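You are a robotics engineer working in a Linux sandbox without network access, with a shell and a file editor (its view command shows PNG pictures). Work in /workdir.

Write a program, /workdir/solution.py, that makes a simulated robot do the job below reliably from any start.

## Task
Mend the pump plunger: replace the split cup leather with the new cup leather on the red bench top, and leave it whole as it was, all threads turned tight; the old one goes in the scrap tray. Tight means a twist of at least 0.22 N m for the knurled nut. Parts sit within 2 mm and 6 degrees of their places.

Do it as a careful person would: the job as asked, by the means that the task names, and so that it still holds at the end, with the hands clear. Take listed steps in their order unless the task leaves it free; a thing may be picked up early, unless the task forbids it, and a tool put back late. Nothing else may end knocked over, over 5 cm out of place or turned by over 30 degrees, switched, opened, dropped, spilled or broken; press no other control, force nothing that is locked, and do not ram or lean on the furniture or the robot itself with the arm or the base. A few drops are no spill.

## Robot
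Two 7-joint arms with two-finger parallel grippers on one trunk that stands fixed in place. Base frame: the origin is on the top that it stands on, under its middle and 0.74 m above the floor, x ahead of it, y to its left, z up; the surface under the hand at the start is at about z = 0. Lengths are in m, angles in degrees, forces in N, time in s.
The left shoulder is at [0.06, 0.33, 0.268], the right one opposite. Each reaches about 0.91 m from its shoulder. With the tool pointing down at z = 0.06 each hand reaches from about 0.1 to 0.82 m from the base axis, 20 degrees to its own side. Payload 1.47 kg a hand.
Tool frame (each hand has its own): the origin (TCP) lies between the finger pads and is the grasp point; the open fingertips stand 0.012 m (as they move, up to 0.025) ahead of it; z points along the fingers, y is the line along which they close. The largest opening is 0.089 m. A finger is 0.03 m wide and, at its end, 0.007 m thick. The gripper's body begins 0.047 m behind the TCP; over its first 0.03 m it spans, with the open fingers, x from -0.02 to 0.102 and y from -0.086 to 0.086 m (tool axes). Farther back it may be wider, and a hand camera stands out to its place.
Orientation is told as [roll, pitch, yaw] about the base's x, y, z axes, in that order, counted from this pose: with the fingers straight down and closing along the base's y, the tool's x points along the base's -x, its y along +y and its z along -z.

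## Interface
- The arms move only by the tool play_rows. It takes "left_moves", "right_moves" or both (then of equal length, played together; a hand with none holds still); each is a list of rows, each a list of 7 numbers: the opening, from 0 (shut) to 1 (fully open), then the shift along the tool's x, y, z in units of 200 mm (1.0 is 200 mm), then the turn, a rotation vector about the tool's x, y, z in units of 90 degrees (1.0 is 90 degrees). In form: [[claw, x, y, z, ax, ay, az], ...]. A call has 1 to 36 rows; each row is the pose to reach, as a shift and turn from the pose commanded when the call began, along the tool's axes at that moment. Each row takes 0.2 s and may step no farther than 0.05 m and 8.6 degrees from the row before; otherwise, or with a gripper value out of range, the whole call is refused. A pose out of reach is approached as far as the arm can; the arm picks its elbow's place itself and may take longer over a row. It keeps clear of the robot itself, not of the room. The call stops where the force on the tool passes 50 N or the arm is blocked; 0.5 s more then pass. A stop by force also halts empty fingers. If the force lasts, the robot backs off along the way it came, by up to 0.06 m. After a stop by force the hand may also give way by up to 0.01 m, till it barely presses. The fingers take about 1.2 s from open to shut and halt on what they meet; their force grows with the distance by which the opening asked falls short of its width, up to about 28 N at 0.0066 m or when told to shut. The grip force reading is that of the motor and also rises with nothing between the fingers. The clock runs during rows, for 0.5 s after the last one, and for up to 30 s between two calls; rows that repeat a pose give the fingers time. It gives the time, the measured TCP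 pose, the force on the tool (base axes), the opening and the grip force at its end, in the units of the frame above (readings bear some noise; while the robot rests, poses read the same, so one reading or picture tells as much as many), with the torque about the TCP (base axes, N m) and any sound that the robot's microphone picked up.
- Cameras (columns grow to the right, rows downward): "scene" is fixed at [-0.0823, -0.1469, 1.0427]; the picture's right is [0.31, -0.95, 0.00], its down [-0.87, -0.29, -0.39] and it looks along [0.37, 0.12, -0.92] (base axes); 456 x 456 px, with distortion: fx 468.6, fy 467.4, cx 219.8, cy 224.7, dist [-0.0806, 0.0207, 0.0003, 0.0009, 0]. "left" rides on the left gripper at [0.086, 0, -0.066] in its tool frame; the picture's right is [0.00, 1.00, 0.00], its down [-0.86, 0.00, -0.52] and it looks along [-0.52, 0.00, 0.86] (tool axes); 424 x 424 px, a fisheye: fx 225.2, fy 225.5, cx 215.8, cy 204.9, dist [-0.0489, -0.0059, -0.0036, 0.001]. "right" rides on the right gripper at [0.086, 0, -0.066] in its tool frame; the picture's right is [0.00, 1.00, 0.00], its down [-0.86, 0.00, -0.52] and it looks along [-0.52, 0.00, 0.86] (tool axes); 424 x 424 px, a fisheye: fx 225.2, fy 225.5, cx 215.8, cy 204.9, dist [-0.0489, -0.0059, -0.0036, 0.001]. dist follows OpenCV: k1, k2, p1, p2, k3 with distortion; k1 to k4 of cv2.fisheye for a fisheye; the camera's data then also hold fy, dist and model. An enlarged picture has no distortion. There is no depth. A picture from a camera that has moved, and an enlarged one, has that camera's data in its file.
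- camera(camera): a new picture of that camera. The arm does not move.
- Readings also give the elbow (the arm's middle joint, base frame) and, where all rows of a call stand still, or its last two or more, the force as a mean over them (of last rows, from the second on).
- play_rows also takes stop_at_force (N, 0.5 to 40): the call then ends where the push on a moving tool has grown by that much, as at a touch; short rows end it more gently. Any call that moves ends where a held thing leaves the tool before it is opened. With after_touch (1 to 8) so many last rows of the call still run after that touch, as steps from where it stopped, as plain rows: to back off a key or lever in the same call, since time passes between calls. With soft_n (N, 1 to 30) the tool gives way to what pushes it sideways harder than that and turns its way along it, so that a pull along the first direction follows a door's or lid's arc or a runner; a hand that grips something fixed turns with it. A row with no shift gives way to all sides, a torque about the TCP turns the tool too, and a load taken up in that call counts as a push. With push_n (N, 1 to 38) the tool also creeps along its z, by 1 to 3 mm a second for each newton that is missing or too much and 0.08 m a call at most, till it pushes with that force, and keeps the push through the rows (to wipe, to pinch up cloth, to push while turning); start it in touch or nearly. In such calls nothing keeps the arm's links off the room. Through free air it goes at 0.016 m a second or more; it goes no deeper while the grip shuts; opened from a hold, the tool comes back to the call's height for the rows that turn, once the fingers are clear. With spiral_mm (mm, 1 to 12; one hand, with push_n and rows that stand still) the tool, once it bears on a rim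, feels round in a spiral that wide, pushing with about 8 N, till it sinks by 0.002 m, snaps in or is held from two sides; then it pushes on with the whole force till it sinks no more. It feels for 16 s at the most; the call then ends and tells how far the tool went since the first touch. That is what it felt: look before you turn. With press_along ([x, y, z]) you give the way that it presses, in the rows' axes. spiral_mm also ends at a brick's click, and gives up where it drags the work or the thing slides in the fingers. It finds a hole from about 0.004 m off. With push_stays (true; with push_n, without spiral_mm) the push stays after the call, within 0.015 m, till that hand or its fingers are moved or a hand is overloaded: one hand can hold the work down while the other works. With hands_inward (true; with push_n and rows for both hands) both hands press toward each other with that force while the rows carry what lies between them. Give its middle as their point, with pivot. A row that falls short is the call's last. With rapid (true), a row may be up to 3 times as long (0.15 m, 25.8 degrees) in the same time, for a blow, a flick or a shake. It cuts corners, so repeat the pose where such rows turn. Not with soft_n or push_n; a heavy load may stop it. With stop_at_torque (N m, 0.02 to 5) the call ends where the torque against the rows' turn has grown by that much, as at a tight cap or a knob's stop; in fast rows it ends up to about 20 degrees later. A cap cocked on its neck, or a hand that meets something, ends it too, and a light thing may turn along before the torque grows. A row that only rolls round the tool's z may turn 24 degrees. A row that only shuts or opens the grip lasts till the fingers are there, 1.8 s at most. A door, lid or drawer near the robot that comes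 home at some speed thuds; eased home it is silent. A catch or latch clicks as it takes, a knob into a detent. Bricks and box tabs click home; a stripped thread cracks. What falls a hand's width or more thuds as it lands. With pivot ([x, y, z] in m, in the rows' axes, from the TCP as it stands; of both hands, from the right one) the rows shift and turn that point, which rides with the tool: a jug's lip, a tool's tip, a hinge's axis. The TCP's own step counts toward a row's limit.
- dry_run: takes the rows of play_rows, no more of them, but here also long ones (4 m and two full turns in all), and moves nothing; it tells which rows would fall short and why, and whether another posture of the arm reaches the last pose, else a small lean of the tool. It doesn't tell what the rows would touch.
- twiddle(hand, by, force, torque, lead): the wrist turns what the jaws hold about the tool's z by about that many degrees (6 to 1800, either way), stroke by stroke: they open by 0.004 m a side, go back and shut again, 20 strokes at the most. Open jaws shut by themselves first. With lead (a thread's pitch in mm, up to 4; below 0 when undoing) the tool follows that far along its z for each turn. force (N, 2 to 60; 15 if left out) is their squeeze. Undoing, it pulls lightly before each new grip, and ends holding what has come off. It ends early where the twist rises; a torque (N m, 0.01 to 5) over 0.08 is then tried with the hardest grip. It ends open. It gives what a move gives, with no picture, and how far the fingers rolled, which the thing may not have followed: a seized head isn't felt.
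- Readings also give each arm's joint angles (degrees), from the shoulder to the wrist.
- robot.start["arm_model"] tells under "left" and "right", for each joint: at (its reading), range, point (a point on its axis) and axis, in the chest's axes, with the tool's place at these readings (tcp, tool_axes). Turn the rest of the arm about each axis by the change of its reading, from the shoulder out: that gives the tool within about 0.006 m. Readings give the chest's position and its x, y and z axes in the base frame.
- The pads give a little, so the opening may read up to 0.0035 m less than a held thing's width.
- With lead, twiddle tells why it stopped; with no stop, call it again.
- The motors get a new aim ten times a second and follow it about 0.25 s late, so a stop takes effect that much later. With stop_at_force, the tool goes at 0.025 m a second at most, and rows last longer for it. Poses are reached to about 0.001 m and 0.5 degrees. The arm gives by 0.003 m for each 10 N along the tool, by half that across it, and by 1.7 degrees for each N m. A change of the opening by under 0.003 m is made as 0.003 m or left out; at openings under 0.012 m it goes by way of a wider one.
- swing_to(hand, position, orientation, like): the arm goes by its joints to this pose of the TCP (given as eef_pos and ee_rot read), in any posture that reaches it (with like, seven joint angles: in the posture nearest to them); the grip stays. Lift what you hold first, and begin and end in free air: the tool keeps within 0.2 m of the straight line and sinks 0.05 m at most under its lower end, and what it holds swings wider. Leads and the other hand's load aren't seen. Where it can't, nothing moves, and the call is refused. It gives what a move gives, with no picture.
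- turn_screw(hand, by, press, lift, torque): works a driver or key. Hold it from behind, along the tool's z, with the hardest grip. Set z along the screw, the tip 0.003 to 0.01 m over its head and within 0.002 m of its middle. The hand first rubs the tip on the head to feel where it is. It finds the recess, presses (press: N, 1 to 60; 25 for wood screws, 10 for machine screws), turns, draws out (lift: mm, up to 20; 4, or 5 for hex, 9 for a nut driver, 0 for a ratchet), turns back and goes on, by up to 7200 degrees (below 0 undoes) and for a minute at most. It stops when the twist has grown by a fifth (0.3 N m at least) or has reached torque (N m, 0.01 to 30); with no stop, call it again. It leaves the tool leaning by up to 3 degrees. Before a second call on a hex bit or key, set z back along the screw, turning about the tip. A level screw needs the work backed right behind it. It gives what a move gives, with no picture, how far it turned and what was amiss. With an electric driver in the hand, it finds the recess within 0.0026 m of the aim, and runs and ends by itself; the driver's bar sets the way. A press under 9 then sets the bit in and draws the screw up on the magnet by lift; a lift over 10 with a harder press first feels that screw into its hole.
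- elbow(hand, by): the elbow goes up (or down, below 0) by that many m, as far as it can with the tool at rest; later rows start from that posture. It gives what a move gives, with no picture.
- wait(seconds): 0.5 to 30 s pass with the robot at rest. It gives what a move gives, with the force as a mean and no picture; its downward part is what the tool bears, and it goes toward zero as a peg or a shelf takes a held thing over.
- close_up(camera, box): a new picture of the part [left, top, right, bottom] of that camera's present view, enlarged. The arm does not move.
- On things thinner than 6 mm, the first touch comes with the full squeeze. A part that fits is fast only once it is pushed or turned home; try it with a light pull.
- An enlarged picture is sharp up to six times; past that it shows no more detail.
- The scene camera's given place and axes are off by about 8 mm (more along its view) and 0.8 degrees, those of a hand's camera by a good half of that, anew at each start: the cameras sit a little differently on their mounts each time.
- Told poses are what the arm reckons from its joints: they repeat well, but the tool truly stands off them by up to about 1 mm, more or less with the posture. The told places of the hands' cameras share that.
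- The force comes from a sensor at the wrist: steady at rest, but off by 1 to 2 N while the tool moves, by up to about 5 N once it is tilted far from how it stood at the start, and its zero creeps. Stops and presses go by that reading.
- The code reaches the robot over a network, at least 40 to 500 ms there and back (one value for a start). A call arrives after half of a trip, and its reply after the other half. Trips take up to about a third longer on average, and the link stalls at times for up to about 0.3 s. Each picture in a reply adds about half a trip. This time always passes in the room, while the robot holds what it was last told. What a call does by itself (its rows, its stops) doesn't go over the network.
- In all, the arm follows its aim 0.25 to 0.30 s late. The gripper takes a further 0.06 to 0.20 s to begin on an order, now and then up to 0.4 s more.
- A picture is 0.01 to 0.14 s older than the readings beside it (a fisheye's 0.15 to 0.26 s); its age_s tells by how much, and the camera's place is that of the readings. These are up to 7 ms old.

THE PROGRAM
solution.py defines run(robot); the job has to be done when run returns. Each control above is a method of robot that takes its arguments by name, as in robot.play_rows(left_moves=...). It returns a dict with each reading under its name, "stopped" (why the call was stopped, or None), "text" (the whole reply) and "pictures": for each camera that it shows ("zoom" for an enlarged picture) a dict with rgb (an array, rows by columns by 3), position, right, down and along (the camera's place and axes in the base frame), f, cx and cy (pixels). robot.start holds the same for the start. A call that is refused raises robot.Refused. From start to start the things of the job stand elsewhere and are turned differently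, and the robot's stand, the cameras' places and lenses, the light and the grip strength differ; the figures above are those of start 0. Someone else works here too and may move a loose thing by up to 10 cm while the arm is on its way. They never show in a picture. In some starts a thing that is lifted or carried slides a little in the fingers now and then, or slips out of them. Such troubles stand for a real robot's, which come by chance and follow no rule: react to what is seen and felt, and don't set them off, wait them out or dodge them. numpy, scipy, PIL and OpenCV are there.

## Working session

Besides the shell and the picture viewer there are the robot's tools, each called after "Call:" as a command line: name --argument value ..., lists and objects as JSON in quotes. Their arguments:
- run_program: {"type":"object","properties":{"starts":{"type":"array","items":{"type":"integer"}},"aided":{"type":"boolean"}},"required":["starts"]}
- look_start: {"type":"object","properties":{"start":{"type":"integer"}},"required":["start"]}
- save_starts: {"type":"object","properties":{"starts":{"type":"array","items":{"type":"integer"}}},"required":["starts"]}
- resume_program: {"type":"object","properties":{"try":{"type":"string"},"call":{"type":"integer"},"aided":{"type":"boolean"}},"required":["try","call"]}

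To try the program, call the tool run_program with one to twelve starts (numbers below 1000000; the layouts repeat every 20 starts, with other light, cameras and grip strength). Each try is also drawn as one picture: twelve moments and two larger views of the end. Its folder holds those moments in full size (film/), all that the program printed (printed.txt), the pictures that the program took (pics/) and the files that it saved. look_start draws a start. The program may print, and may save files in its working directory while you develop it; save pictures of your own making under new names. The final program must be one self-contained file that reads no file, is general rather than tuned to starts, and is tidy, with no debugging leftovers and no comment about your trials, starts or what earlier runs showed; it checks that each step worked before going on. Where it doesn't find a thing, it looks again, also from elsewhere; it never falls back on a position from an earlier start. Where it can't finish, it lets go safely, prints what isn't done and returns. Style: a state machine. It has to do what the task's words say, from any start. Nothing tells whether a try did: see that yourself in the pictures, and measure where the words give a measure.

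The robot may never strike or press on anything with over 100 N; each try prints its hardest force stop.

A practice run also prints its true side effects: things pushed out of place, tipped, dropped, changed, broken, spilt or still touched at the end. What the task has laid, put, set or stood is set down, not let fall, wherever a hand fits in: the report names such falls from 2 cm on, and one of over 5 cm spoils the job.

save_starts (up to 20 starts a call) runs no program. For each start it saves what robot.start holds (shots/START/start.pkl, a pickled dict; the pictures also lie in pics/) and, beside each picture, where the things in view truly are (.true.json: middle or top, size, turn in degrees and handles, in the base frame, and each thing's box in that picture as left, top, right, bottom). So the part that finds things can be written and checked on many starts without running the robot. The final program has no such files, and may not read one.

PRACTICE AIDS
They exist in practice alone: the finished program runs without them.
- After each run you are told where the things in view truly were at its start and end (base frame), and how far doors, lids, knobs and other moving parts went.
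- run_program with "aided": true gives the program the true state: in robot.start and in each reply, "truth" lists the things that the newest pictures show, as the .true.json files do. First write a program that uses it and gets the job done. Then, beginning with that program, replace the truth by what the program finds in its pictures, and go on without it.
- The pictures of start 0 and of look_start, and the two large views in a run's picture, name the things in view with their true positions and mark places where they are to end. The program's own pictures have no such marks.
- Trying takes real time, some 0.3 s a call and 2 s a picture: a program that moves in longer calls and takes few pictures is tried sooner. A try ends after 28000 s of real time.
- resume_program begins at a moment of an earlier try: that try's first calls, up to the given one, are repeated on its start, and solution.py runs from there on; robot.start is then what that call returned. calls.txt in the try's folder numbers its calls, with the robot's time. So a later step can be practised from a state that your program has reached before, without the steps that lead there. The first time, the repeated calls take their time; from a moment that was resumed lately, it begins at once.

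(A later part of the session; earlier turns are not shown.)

```bash
cd /workdir && ls && wc -l src/*.py && cat build.sh && cat src/a_vision.py
```

```text
__pycache__
build.sh
col0.py
dev.py
devtail.py
geo.py
lg.sh
mont.py
ortho0.py
pics
prog.py
rp.py
runs
shots
solution.py
src
start0
surv0.py
surv1.py
t_cal.py
t_cal2.py
t_cam.py
t_fit.py
t_held.py
t_survey.py
tmp
  341 src/a_vision.py
  238 src/b_arm.py
  674 src/c_job.py
 1253 total
#!/bin/bash
# ./build.sh [final | resume RUN CALL [hook.py]]
cd /workdir; cat src/a_vision.py src/b_arm.py src/c_job.py > prog.py
if [ "$1" = final ]; then cp prog.py solution.py; else cat prog.py devtail.py > solution.py; fi
if [ "$1" = resume ]; then python - <<PY >> solution.py
import pickle,zlib,base64
S=pickle.loads(zlib.decompress(open('runs/$2/states.pkl','rb').read()))
print('_RESUME=',base64.b64encode(zlib.compress(S[$3])))
PY
[ -n "$4" ] && cat $4 >> solution.py; fi
if [ "$1" = hook ]; then cat $2 >> solution.py; fi
python -c "import ast;ast.parse(open('solution.py').read())"; python -m pyflakes prog.py 2>/dev/null
"""Mends the pump plunger: the split cup leather is exchanged for the new one.

The nut is undone and the parts above the split leather are parked on the bench.
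The split leather goes into the scrap tray, the stack is rebuilt round the new
leather and the nut is turned tight. Everything is found with the hand cameras.
Lengths are in m and angles in degrees, unless a name or comment says otherwise.
"""
from dataclasses import dataclass, replace
from enum import Enum, auto
from itertools import product

import cv2
import numpy as np
from scipy.ndimage import map_coordinates
from scipy.optimize import least_squares
from scipy.spatial import Delaunay
from scipy.spatial.transform import Rotation

MM = 0.001
UP = np.array([0.0, 0.0, 1.0])


# ---------------------------------------------------------------- the things

@dataclass(frozen=True)
class Kind:
    """A round part. Its edges are (radius, height) in mm and the arc that shows from above."""
    name: str
    radius: float
    height: float
    hue: tuple          # log(R/G) and log(G/B) of its top, less those of the bench
    edges: tuple
    bore_foot: float = 0.0      # where its bore begins, over its foot


CUP_EDGES = ((12.4, 16, "all"), (26.2, 15.0, "far"), (27, 0, "near"), (12.4, 13, "back"))
LEATHER = Kind("cup leather", 27 * MM, 16 * MM, (0.18, 0.16), CUP_EDGES, 13 * MM)
SPLIT = Kind("split cup leather", 27 * MM, 16 * MM, (-0.10, -0.22), CUP_EDGES, 13 * MM)
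SPACER = Kind("brass spacer", 22.5 * MM, 26 * MM, (0.04, 0.47),
              ((12.4, 26, "all"), (21, 26, "near"), (21.7, 25.3, "far"), (22.5, 0, "near")))
FOLLOWER = Kind("iron follower", 25 * MM, 15 * MM, (-0.25, -0.30),
                ((12.4, 15, "all"), (16.5, 15, "near"), (25, 9, "sides"), (25, 9, "near"), (25, 0, "near")))
WASHER = Kind("fibre washer", 21.5 * MM, 4 * MM, (0.55, -0.15),
              ((12.4, 4, "all"), (21.5, 4, "far"), (21.5, 0, "near"), (12.4, 0, "back")))
NUT = Kind("knurled nut", 20 * MM, 16 * MM, (0.04, 0.47), ((12.2, 16, "all"), (19, 16, "all")))
ROD = Kind("rod", 11 * MM, 0.130, (0.04, 0.47), ((10.4, 130, "all"),))

# Angles round a part, counted from the side that faces the camera.
ARCS = {"all": np.arange(0, 360, 6), "near": np.arange(-60, 61, 4), "far": np.arange(108, 253, 4),
        "back": np.arange(144, 217, 6), "sides": np.r_[70:131:6, 230:291:6]}

NUT_TOP = 0.137
TRAY_SIZE, TRAY_HEIGHT, TRAY_FLOOR = (0.13, 0.10), 0.028, 0.004
LEAFLET_WIDTH, LEAFLET_DEPTH, LEAFLET_HEIGHT, LEAFLET_LEAN = 0.42, 0.2, 0.27, 0.5


def direction(angle):
    return np.array([np.cos(np.radians(angle)), np.sin(np.radians(angle))])


def bearing(vector):
    return np.degrees(np.arctan2(vector[1], vector[0]))


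def wrap(angle):
    return (angle + 180) % 360 - 180


def distance(a, b):
    """Between two places, as seen from above."""
    return float(np.hypot(a[0] - b[0], a[1] - b[1]))


def unit(vectors):
    return vectors / np.linalg.norm(vectors, axis=-1, keepdims=True)


# ---------------------------------------------------------------- pictures

CAMERA_PLACE = np.array([0.086, 0.0, -0.066])


class View:
    """A picture of a hand camera; mount corrects the camera's place on the tool."""

    def __init__(self, picture, tcp, tool_axes, mount):
        self.picture, self.tcp, self.tool_axes = picture, tcp, tool_axes
        self.remount(mount)

    def remount(self, mount):
        told, tool = self.picture, self.tool_axes
        turn = tool @ Rotation.from_rotvec(mount[3:], degrees=True).as_matrix() @ tool.T
        self.position = self.tcp + tool @ (CAMERA_PLACE + mount[:3] * MM)
        self.axes = np.array([told["right"], told["down"], told["along"]]) @ turn.T

    def project(self, points):
        lens = self.picture
        x, y, z = np.moveaxis((points - self.position) @ self.axes.T, -1, 0)
        if lens.get("model") == "fisheye":
            off_axis = np.hypot(x, y) + 1e-9
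            angle = np.minimum(np.arctan2(off_axis, z), 1.3)
            scale = angle * np.polyval([*lens["dist"][::-1], 1], angle ** 2) / off_axis
        else:
            scale = 1 / np.maximum(z, 1e-3)
        return np.stack([lens["cx"] + lens["f"] * x * scale,
                         lens["cy"] + lens.get("fy", lens["f"]) * y * scale], -1)

    def colours(self, points):
        """The logarithm of the colour at these places; NaN where the picture has none."""
        image = cv2.GaussianBlur(self.picture["rgb"].astype(np.float32), (0, 0), 0.6)
        image[image.max(-1) < 8] = np.nan
        pixels = self.project(points).astype(np.float32)
        return np.log(4 + cv2.remap(image, pixels, None, cv2.INTER_LINEAR, borderValue=(np.nan,) * 3))

    def hues(self, points):
        """log(R/G) and log(G/B) at these places, less those of the bench; 0 where unseen."""
        bench = -np.diff(self.colours(Plan((0.25, 0), (0.17, 0.4), 8 * MM).points(0)))
        return np.nan_to_num(-np.diff(self.colours(points)) - np.nanmedian(bench, axis=(0, 1)))


class Plan:
    """A grid over the bench: rows run along x, columns along y."""

    def __init__(self, centre, half_size, cell):
        self.cell = cell
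        self.xy = np.stack(np.meshgrid(*[np.arange(c - h, c + h, cell) for c, h in zip(centre, half_size)],
                                       indexing="ij"), -1)

    def points(self, height):
        return np.dstack([self.xy, np.full(self.xy.shape[:2], height)])

    def offsets(self, reach):
        """The x and y of each cell of a filter kernel."""
        steps = np.arange(-int(reach / self.cell), int(reach / self.cell) + 1) * self.cell
        return np.meshgrid(steps, steps, indexing="ij")

    def peak(self, scores):
        index = np.unravel_index(np.argmax(scores), scores.shape)
        return float(scores[index]), self.xy[index]


def mean_over(values, region):
    """For each cell, the mean of the values under a kernel-shaped region round it."""
    return cv2.filter2D(np.float32(values), -1, np.float32(region / region.sum()), borderType=cv2.BORDER_CONSTANT)


def edge_field(image, blur):
    """For each pixel the doubled direction of its edge, as a complex number of size up to 1."""
    down, right = np.gradient(cv2.GaussianBlur(np.float32(image), (0, 0), blur), axis=(0, 1))
    energy = (right ** 2 + down ** 2).sum(-1)
    return ((right + 1j * down) ** 2).sum(-1) / (energy + 5 * np.median(energy[energy > 0]))


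# ---------------------------------------------------------------- finding things in wide pictures

def ring_scores(view, plan, kind, foot):
    """How much each cell looks like the middle of such a part, by its colour and its round edges."""
    points = plan.points(foot + kind.height)
    x, y = plan.offsets(kind.radius + 16 * MM)
    radius = np.hypot(x, y)
    hue = np.array(kind.hue)
    hues = view.hues(points)
    along = hues @ hue / (hue @ hue)
    across = np.linalg.norm(hues - along[..., None] * hue, axis=-1) / np.linalg.norm(hue)
    alike = np.clip(1.5 * along, 0, 1) * np.clip(1.5 - 2 * across / np.maximum(along, 0.3), 0, 1)
    face = mean_over(alike, (radius > 13 * MM) & (radius < kind.radius - 2 * MM))
    around = mean_over(alike, (radius > kind.radius + 6 * MM) & (radius < kind.radius + 16 * MM))
    field = edge_field(np.nan_to_num(view.colours(points)), 0.8)
    outward = np.exp(2j * np.arctan2(x, y))
    rims = sum(np.exp(-0.5 * ((radius - rim) / plan.cell) ** 2) for rim in (12 * MM, kind.radius - MM))
    kernel = outward * rims / rims.sum()
    roundness = sum(cv2.filter2D(np.float32(part(field)), -1, np.float32(part(kernel)))
                    for part in (np.real, np.imag))
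    return np.clip(face - 0.6 * around, 0, 1) * np.clip(roundness, 0, 1)


def best_rectangle(plan, values, size, yaws, open_back=False):
    """The rectangle that best covers the high values and nothing more: score, middle and yaw."""
    margin = 0.025
    x, y = plan.offsets(np.hypot(*size) / 2 + 1.5 * margin)
    found = []
    for yaw in yaws:
        cos, sin = direction(yaw)
        u, v = x * cos + y * sin, y * cos - x * sin
        outside = np.maximum(abs(u) - size[0] / 2, abs(v) - size[1] / 2)
        border = (outside > 0) & (outside < margin) & ((u < 0) | (not open_back))
        found.append((*plan.peak(mean_over(values, outside <= 0) - mean_over(values, border)), yaw))
    return max(found, key=lambda rectangle: rectangle[0])


def find_plunger(views):
    plan = Plan((0.3, 0), (0.27, 0.45), 1.5 * MM)
    blurred = [cv2.dilate(ring_scores(view, plan, NUT, NUT_TOP - NUT.height), np.ones((5, 5))) for view in views]
    score, place = plan.peak(cv2.GaussianBlur(np.mean(np.sqrt(blurred), axis=0), (0, 0), 2))
    return place if score > 0.25 else None


def find_tray(views, near=(0.3, 0), within=(0.35, 0.6)):
    """The tray's middle and the bearing of its long side."""
    plan = Plan(near, within, 3 * MM)
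    hues = [view.hues(plan.points(0.7 * TRAY_HEIGHT)) for view in views]
    red = np.mean([np.clip((hue[..., 0] - 0.5 * hue[..., 1] - 0.1) / 0.15, 0, 1) for hue in hues], axis=0)
    score, place, yaw = best_rectangle(plan, red, TRAY_SIZE, range(0, 180, 3))
    return (place, yaw) if score > 0.6 else None


def find_leaflet(views, back):
    """The middle of the leaflet's foot and the bearing, roughly that of back, in which it leans."""
    plan, strip = Plan((0.47, 0), (0.31, 0.65), 5 * MM), 0.04
    paper = np.min([np.clip(-view.hues(plan.points(0))[..., 0] / 0.06 - 0.3, 0, 1) for view in views], axis=0)
    paper = cv2.morphologyEx(np.float32(paper), cv2.MORPH_CLOSE, np.ones((21, 21)))
    score, place, yaw = best_rectangle(plan, paper, (strip, LEAFLET_WIDTH), back + np.arange(-40, 41, 2), True)
    return (place - direction(yaw) * strip / 2, yaw) if score > 0.3 else None


def loose_candidates(view, kind, allowed, count=3):
    """The likeliest places of such a part on the bench, where allowed(points) holds."""
    plan = Plan((0.27, 0), (0.4, 0.62), 2 * MM)
    scores = ring_scores(view, plan, kind, 0) * allowed(plan.points(kind.height))
    places = []
    for _ in range(count):
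        score, place = plan.peak(scores)
        if score > 0.05:
            places.append(place)
        scores[np.linalg.norm(plan.xy - place, axis=-1) < 0.03] = 0
    return places


# ---------------------------------------------------------------- measuring parts in close-ups
# A part's pose is five numbers: its foot's middle in mm and the lean of its axis toward x and y.

def axis_of(pose):
    return unit(np.concatenate([np.tan(np.radians(pose[..., 3:])), np.ones_like(pose[..., :1])], -1))


def outline(view, edges, pose):
    """The pixels of a part's edges and their normals, for one pose or an array of poses."""
    radius, height, angle = np.concatenate(
        [np.broadcast_arrays(r * MM, h * MM, np.radians(ARCS[arc])) for r, h, arc in edges], axis=1)[..., None]
    foot, axis = pose[..., None, :3] * MM, axis_of(pose)[..., None, :]
    side = unit(np.cross(axis, view.position - foot))
    front = np.cross(side, axis)
    points = foot + height * axis + radius * (np.cos(angle) * front + np.sin(angle) * side)
    pixels = view.project(points)
    tangents = unit(view.project(points + 1e-4 * (np.cos(angle) * side - np.sin(angle) * front)) - pixels)
    return pixels, tangents[..., ::-1] * (1, -1)


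def edge_match(view, edges, poses, blur):
    """How well the picture's edges follow the outline, from 0 to 1, for each pose."""
    field = np.pad(edge_field(np.sqrt(view.picture["rgb"], dtype=np.float32), blur), 1)
    pixels, normals = outline(view, edges, poses)
    columns, rows = np.moveaxis(np.clip(np.rint(pixels).astype(int) + 1, 0, len(field) - 1), -1, 0)
    return (field[rows, columns] * (normals[..., 0] - 1j * normals[..., 1]) ** 2).real.mean(-1)


def nearest_edges(view, edges, pose, reach):
    """For each pixel of the outline: the strongest edge across it, its normal and its weight."""
    image = cv2.GaussianBlur(np.sqrt(view.picture["rgb"], dtype=np.float32), (0, 0), 1.0)
    pixels, normals = outline(view, edges, pose)
    steps = np.arange(-reach - 1, reach + 1.01, 0.2)
    lines = (pixels[:, None, None] + steps[:, None, None] * normals[:, None, None]
             + np.arange(-3, 4, 1.5)[:, None] * (normals[:, ::-1] * (1, -1))[:, None, None])
    profile = np.stack([map_coordinates(image[..., k], [lines[..., 1], lines[..., 0]], order=1, mode="nearest")
                        for k in range(3)], -1).mean(2)
    strength = np.linalg.norm(profile[:, 6:] - profile[:, :-6], axis=-1)
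    steps = steps[3:-3]
    peaks = (strength >= np.roll(strength, 1, 1)) & (strength >= np.roll(strength, -1, 1))
    peaks[:, [0, -1]] = False
    rating = peaks * np.sqrt(strength) * np.exp(-0.5 * (steps / reach) ** 2)
    best = rating.argmax(1)
    inside = ((pixels > 4) & (pixels < len(image) - 4)).all(1)
    weight = inside * np.clip(rating.max(1) / 0.6, 0, 1)
    return pixels + steps[best, None] * normals, normals, weight


def edge_errors(view, edges, pose, seen):
    pixels, normals, weight = seen
    return weight * ((outline(view, edges, pose)[0] - pixels) * normals).sum(1)


def fit_part(view, edges, expected, spread, candidates):
    """Takes the best of the candidate poses and refines it. Gives the pose and how well it matches."""
    pose = candidates[np.argmax(edge_match(view, edges, candidates, 2.0))]
    for reach in (5, 3, 2):
        seen = nearest_edges(view, edges, pose, reach)
        pose = least_squares(
            lambda p: np.r_[soften(edge_errors(view, edges, p, seen), reach / 4), (p - expected) / spread],
            pose, max_nfev=12).x
    return pose, float(edge_match(view, edges, pose, 1.2))


def soften(errors, scale):
    """Errors reshaped so that their squares count for little far beyond the scale."""
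    return np.sign(errors) * scale * np.sqrt(np.log1p((errors / scale) ** 2))


def poses_round(pose, *axes):
    """All poses that differ from this one by a step of each (change, steps)."""
    return np.array([pose + sum(step * np.asarray(change) for step, (change, _) in zip(steps, axes))
                     for steps in product(*[steps for _, steps in axes])])


def fit_standing(view, kind, foot, within, depth=0):
    """Measures an upright part, known to so many mm sideways and along the line of sight."""
    expected = np.r_[np.asarray(foot) / MM, 0, 0]
    sight = unit(foot + kind.height * UP - view.position)
    steps = np.arange(-within, within + 0.1)
    candidates = poses_round(expected, ((1, 0, 0, 0, 0), steps), ((0, 1, 0, 0, 0), steps),
                             ((*sight, 0, 0), np.linspace(-depth, depth, 5 if depth else 1)))
    return fit_part(view, kind.edges, expected, np.array([30, 30, 0.2 + depth, 0.2, 0.2]), candidates)


def fit_held(view, kind, foot):
    """Measures the part in the fingers, which may have slid or turned between them."""
    expected = np.r_[foot / MM, 0, 0]
    outward, closing, _ = view.tool_axes.T
    candidates = poses_round(expected, ((*outward, 0, 0), range(-8, 9)), ((*closing, 0, 0), (-1, 0, 1)),
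                             ((0, 0, 1, 0, 0), range(-10, 5)), ((0, 0, 0, *outward[:2]), range(-12, 13, 4)))
    return fit_part(view, kind.edges, expected, np.array([5, 5, 2, 2, 2]), candidates)


def calibrate(views, poses):
    """From close-ups of the nut: the camera's mount, the nut's pose and the typical error in pixels."""
    spread = np.array([4, 4, 4, 0.5, 0.5, 0.5])
    unknowns = np.r_[np.zeros(6), np.mean(poses, axis=0)[:2]]

    def nut_pose(values):
        return np.r_[values[6:], (NUT_TOP - NUT.height) / MM, 0, 0]

    def errors(values):
        for view in views:
            view.remount(values[:6])
        return np.concatenate([edge_errors(view, NUT.edges, nut_pose(values), found)
                               for view, found in zip(views, seen)])

    seen = [nearest_edges(view, NUT.edges, pose, 2) for view, pose in zip(views, poses)]
    for scale in (100, 3, 1):
        unknowns = least_squares(lambda values: np.r_[0.3 * soften(errors(values), scale), values[:6] / spread],
                                 unknowns, max_nfev=15).x
    return unknowns[:6], nut_pose(unknowns), float(np.median(abs(errors(unknowns))))
```

```bash
cd /workdir && cat src/b_arm.py
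```

```text
# ---------------------------------------------------------------- the hand and the room it needs

FULL_OPENING = 0.0887


def tool_axes(roll_pitch_yaw):
    return Rotation.from_euler("xyz", roll_pitch_yaw, degrees=True).as_matrix() @ np.diag([-1.0, 1.0, -1.0])


def fingertip(opening):
    """How far the fingertips stand ahead of the TCP; they swing forward as they shut."""
    return np.sqrt(0.055 ** 2 - (0.0355 - (FULL_OPENING - opening) / 2) ** 2) - 0.030


@dataclass(frozen=True)
class Pose:
    """A pose of the TCP. The yaw is not wrapped, and the lean is about the closing line."""
    place: np.ndarray
    yaw: float
    lean: float = 0.0

    @property
    def axes(self):
        return tool_axes((0, self.lean, self.yaw))

    def at_height(self, height):
        return replace(self, place=np.r_[self.place[:2], height])

    def raised(self, rise, turn=0.0):
        return replace(self, place=self.place + rise * UP, yaw=self.yaw + turn)

    def toward(self, goal, share):
        return Pose(self.place + share * (goal.place - self.place), self.yaw + share * (goal.yaw - self.yaw),
                    self.lean + share * (goal.lean - self.lean))

    def path_to(self, goal, step, turn):
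        count = int(np.ceil(max(np.linalg.norm(goal.place - self.place) / step, 1e-6,
                                np.hypot(goal.yaw - self.yaw, goal.lean - self.lean) / turn)))
        return [self.toward(goal, k / count) for k in range(1, count + 1)]


def hand_shape(opening):
    """Points on the fingers, the body, the camera and the wrist, in the tool frame."""
    fingers = [(x, side * (opening / 2 + outward), z)
               for z, thickness in ((fingertip(opening), 0.007), (0, 0.012), (-0.02, 0.022), (-0.04, 0.04))
               for x, side, outward in product((-0.015, 0, 0.015), (-1, 1), (0, thickness))]
    body = product((-0.02, 0, 0.02), np.linspace(-0.086, 0.086, 9), (-0.047,))
    camera = product(np.linspace(0.04, 0.104, 4), np.linspace(-0.045, 0.045, 5), (-0.047, -0.1))
    wrist = [(*0.046 * direction(angle), z) for angle in range(0, 360, 30) for z in (-0.077, -0.15, -0.23)]
    return np.array([*fingers, *body, *camera, *wrist])


@dataclass(frozen=True)
class Solid:
    """An upright block on a rounded rectangle. Its front may lean back by so much for each m of height."""
    middle: np.ndarray
    height: float
    radius: float = 0.0
    size: tuple = (0.0, 0.0)
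    yaw: float = 0.0
    lean: float = 0.0

    def gap(self, points):
        cos, sin = direction(self.yaw)
        x, y, z = np.moveaxis(points - np.r_[self.middle[:2], 0], -1, 0)
        u, v = x * cos + y * sin, y * cos - x * sin
        along = np.maximum(u - self.size[0] / 2, (self.lean * z - u - self.size[0] / 2) / np.hypot(1, self.lean))
        across = abs(v) - self.size[1] / 2
        flat = np.hypot(np.maximum(along, 0), np.maximum(across, 0)) + np.minimum(np.maximum(along, across), 0)
        return np.maximum(flat - self.radius, z - self.height)


def clearance(solids, points):
    return np.min([solid.gap(points) for solid in solids], axis=0)


# ---------------------------------------------------------------- an arm

class Dropped(Exception):
    """What the hand held has left it."""


class Blocked(Exception):
    """The arm met something, or has no way to its goal."""


class Stuck(Exception):
    """The job cannot be finished."""


class Arm:
    """Moves one arm between poses. Rows count from the commanded pose, so that is kept track of."""

    def __init__(self, robot, hand):
        self.robot, self.hand = robot, hand
        self.side = 1 if hand == "left" else -1
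        self.reply = robot.start
        self.shoulder = np.array(robot.start["arm_model"][hand]["point"][0][:2])
        self.opening, self.holding = FULL_OPENING, False
        self.mount = np.zeros(6)
        self.pose = self.commanded_place = self.commanded_axes = None
        self.take_measured_pose(self.yaw_at(self.place(), 0))
        self.first_view = self.view_of(robot.start["pictures"][hand])

    def read(self, name):
        return np.array(self.reply[f"{self.hand}_{name}"])

    def place(self):
        return self.read("eef_pos")

    def axes(self):
        return tool_axes(self.read("ee_rot"))

    def reach_to(self, place):
        return distance(place, self.shoulder)

    def yaw_at(self, place, twist):
        """The yaw at this place with the wrist so far from its middle, where the camera points outward."""
        return bearing(place[:2] - self.shoulder) + 180 + twist

    def twist_of(self, pose):
        return pose.yaw - self.yaw_at(pose.place, 0)

    def take_pose(self, pose):
        self.pose, self.commanded_place, self.commanded_axes = pose, pose.place, pose.axes

    def take_measured_pose(self, rough_yaw):
        _, lean, yaw = self.read("ee_rot")
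        self.take_pose(Pose(self.place(), rough_yaw + wrap(yaw - rough_yaw), lean if abs(lean) > 2 else 0.0))
        self.commanded_axes = self.axes()

    def rows(self, path):
        axes = self.commanded_axes
        return [[*(pose.place - self.commanded_place) @ axes / 0.2,
                 *Rotation.from_matrix(axes.T @ pose.axes).as_rotvec(degrees=True) / 90] for pose in path]

    def moves(self, rows):
        return {f"{self.hand}_moves": [[self.opening / FULL_OPENING, *map(float, row)] for row in rows]}

    def play(self, rows, path, **guards):
        """Plays the rows that lead along this path. False if a guard ended them."""
        self.reply = self.robot.play_rows(**self.moves(rows), **guards)
        stopped, short = self.reply["stopped"], "out of reach" in self.reply["text"]
        guarded = bool(stopped) and "asked" in stopped
        if stopped or short:
            nearest = min(path, key=lambda pose: np.linalg.norm(pose.place - self.place())
                          + MM * abs(wrap(pose.yaw - self.read("ee_rot")[2])))
            self.take_measured_pose(nearest.yaw)
            if guarded and "as far along" in stopped:
                self.take_pose(nearest.at_height(self.place()[2]))
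        self.check_load()
        if (stopped or short) and not guarded:
            raise Blocked(stopped or "a pose is out of reach")
        return not guarded

    def follow(self, path, **guards):
        """Moves through the poses, one to a row. False if a guard ended the move."""
        for first in range(0, len(path), 36):
            piece = path[first:first + 36]
            if not self.play(self.rows(piece), piece, **guards):
                return False
            self.take_pose(piece[-1])
        return True

    def go(self, goal, step=0.03, turn=8, rest=0, **guards):
        return self.follow(self.pose.path_to(goal, step, turn) + [goal] * rest, **guards)

    def roll(self, angle, rest=0, **guards):
        """Only rolls the upright tool, which may be done in longer rows."""
        path = self.pose.path_to(self.pose.raised(0, angle), 1, 23) + [self.pose.raised(0, angle)] * rest
        if not self.play([[0, 0, 0, 0, 0, (self.pose.yaw - pose.yaw) / 90] for pose in path], path, **guards):
            return False
        self.pose = path[-1]
        self.commanded_axes = self.commanded_axes @ Rotation.from_euler("z", -angle, degrees=True).as_matrix()
        return True

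    def trim(self):
        """In free air: lets the next move make up a part of what the tool is off."""
        off = Rotation.from_matrix(self.commanded_axes.T @ self.axes()).as_rotvec()
        self.commanded_axes = self.commanded_axes @ Rotation.from_rotvec(0.3 * off).as_matrix()
        self.commanded_place = self.commanded_place + 0.3 * (self.place() - self.commanded_place)

    def check_load(self):
        if self.holding and ("left the tool" in self.reply["text"] or self.read("finger_gap") < self.holding - 6 * MM):
            self.holding = False
            raise Dropped

    def can_follow(self, poses):
        path = [pose for a, b in zip([self.pose, *poses], poses) for pose in a.path_to(b, 0.1, 45)]
        return "fall short" not in self.robot.dry_run(**self.moves(self.rows(path)))["text"]

    def swing(self, goal):
        """Goes by the joints, ending with the elbow up."""
        joints = [-self.side * bearing(goal.place[:2] - self.shoulder), -30, 0, 125, 0, 85,
                  self.side * self.twist_of(goal)]
        self.reply = self.robot.swing_to(hand=self.hand, position=goal.place.tolist(), like=np.array(joints).tolist(),
                                         orientation=[0.0, float(goal.lean), float(wrap(goal.yaw))])
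        if self.reply["stopped"]:
            self.take_measured_pose(self.yaw_at(self.place(), 0))
            raise Blocked(self.reply["stopped"])
        self.take_pose(goal)

    def keep_elbow_up(self):
        if abs(self.read("joint angles")[2]) > 30:
            self.reply = self.robot.elbow(hand=self.hand, by=0.3)
            self.check_load()

    def open(self, opening):
        opening = min(opening, FULL_OPENING)
        if opening != self.opening:
            self.opening, self.holding = opening, False
            self.reply = self.robot.play_rows(**self.moves([[0] * 6]))

    def shut_on(self, width):
        """Shuts the fingers; true if they now hold something of this width."""
        self.open(0.0)
        if -5 * MM < self.read("finger_gap") - width < 3 * MM:
            self.holding = float(self.read("finger_gap"))
        return bool(self.holding)

    def view_of(self, picture):
        return View(picture, self.place(), self.axes(), self.mount)

    def picture(self):
        return self.view_of(self.robot.camera(camera=self.hand)["pictures"][self.hand])

    def close_up(self, places, radius):
        """An enlarged picture that shows so much round each of the places."""
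        first = self.first_view
        corners = np.array([place + radius * np.r_[direction(angle), 0]
                            for place in places for angle in range(0, 360, 45)])
        pixels = first.project(first.tcp + (corners - self.place()) @ self.axes() @ first.tool_axes.T)
        half = int(np.clip(np.ptp(pixels, axis=0).max() / 2 + 4, 36, 150))
        middle = np.clip((pixels.min(0) + pixels.max(0)) / 2, half, len(first.picture["rgb"]) - 1 - half).astype(int)
        reply = self.robot.close_up(camera=self.hand, box=np.r_[middle - half, middle + half].tolist())
        return self.view_of(reply["pictures"]["zoom"])
```

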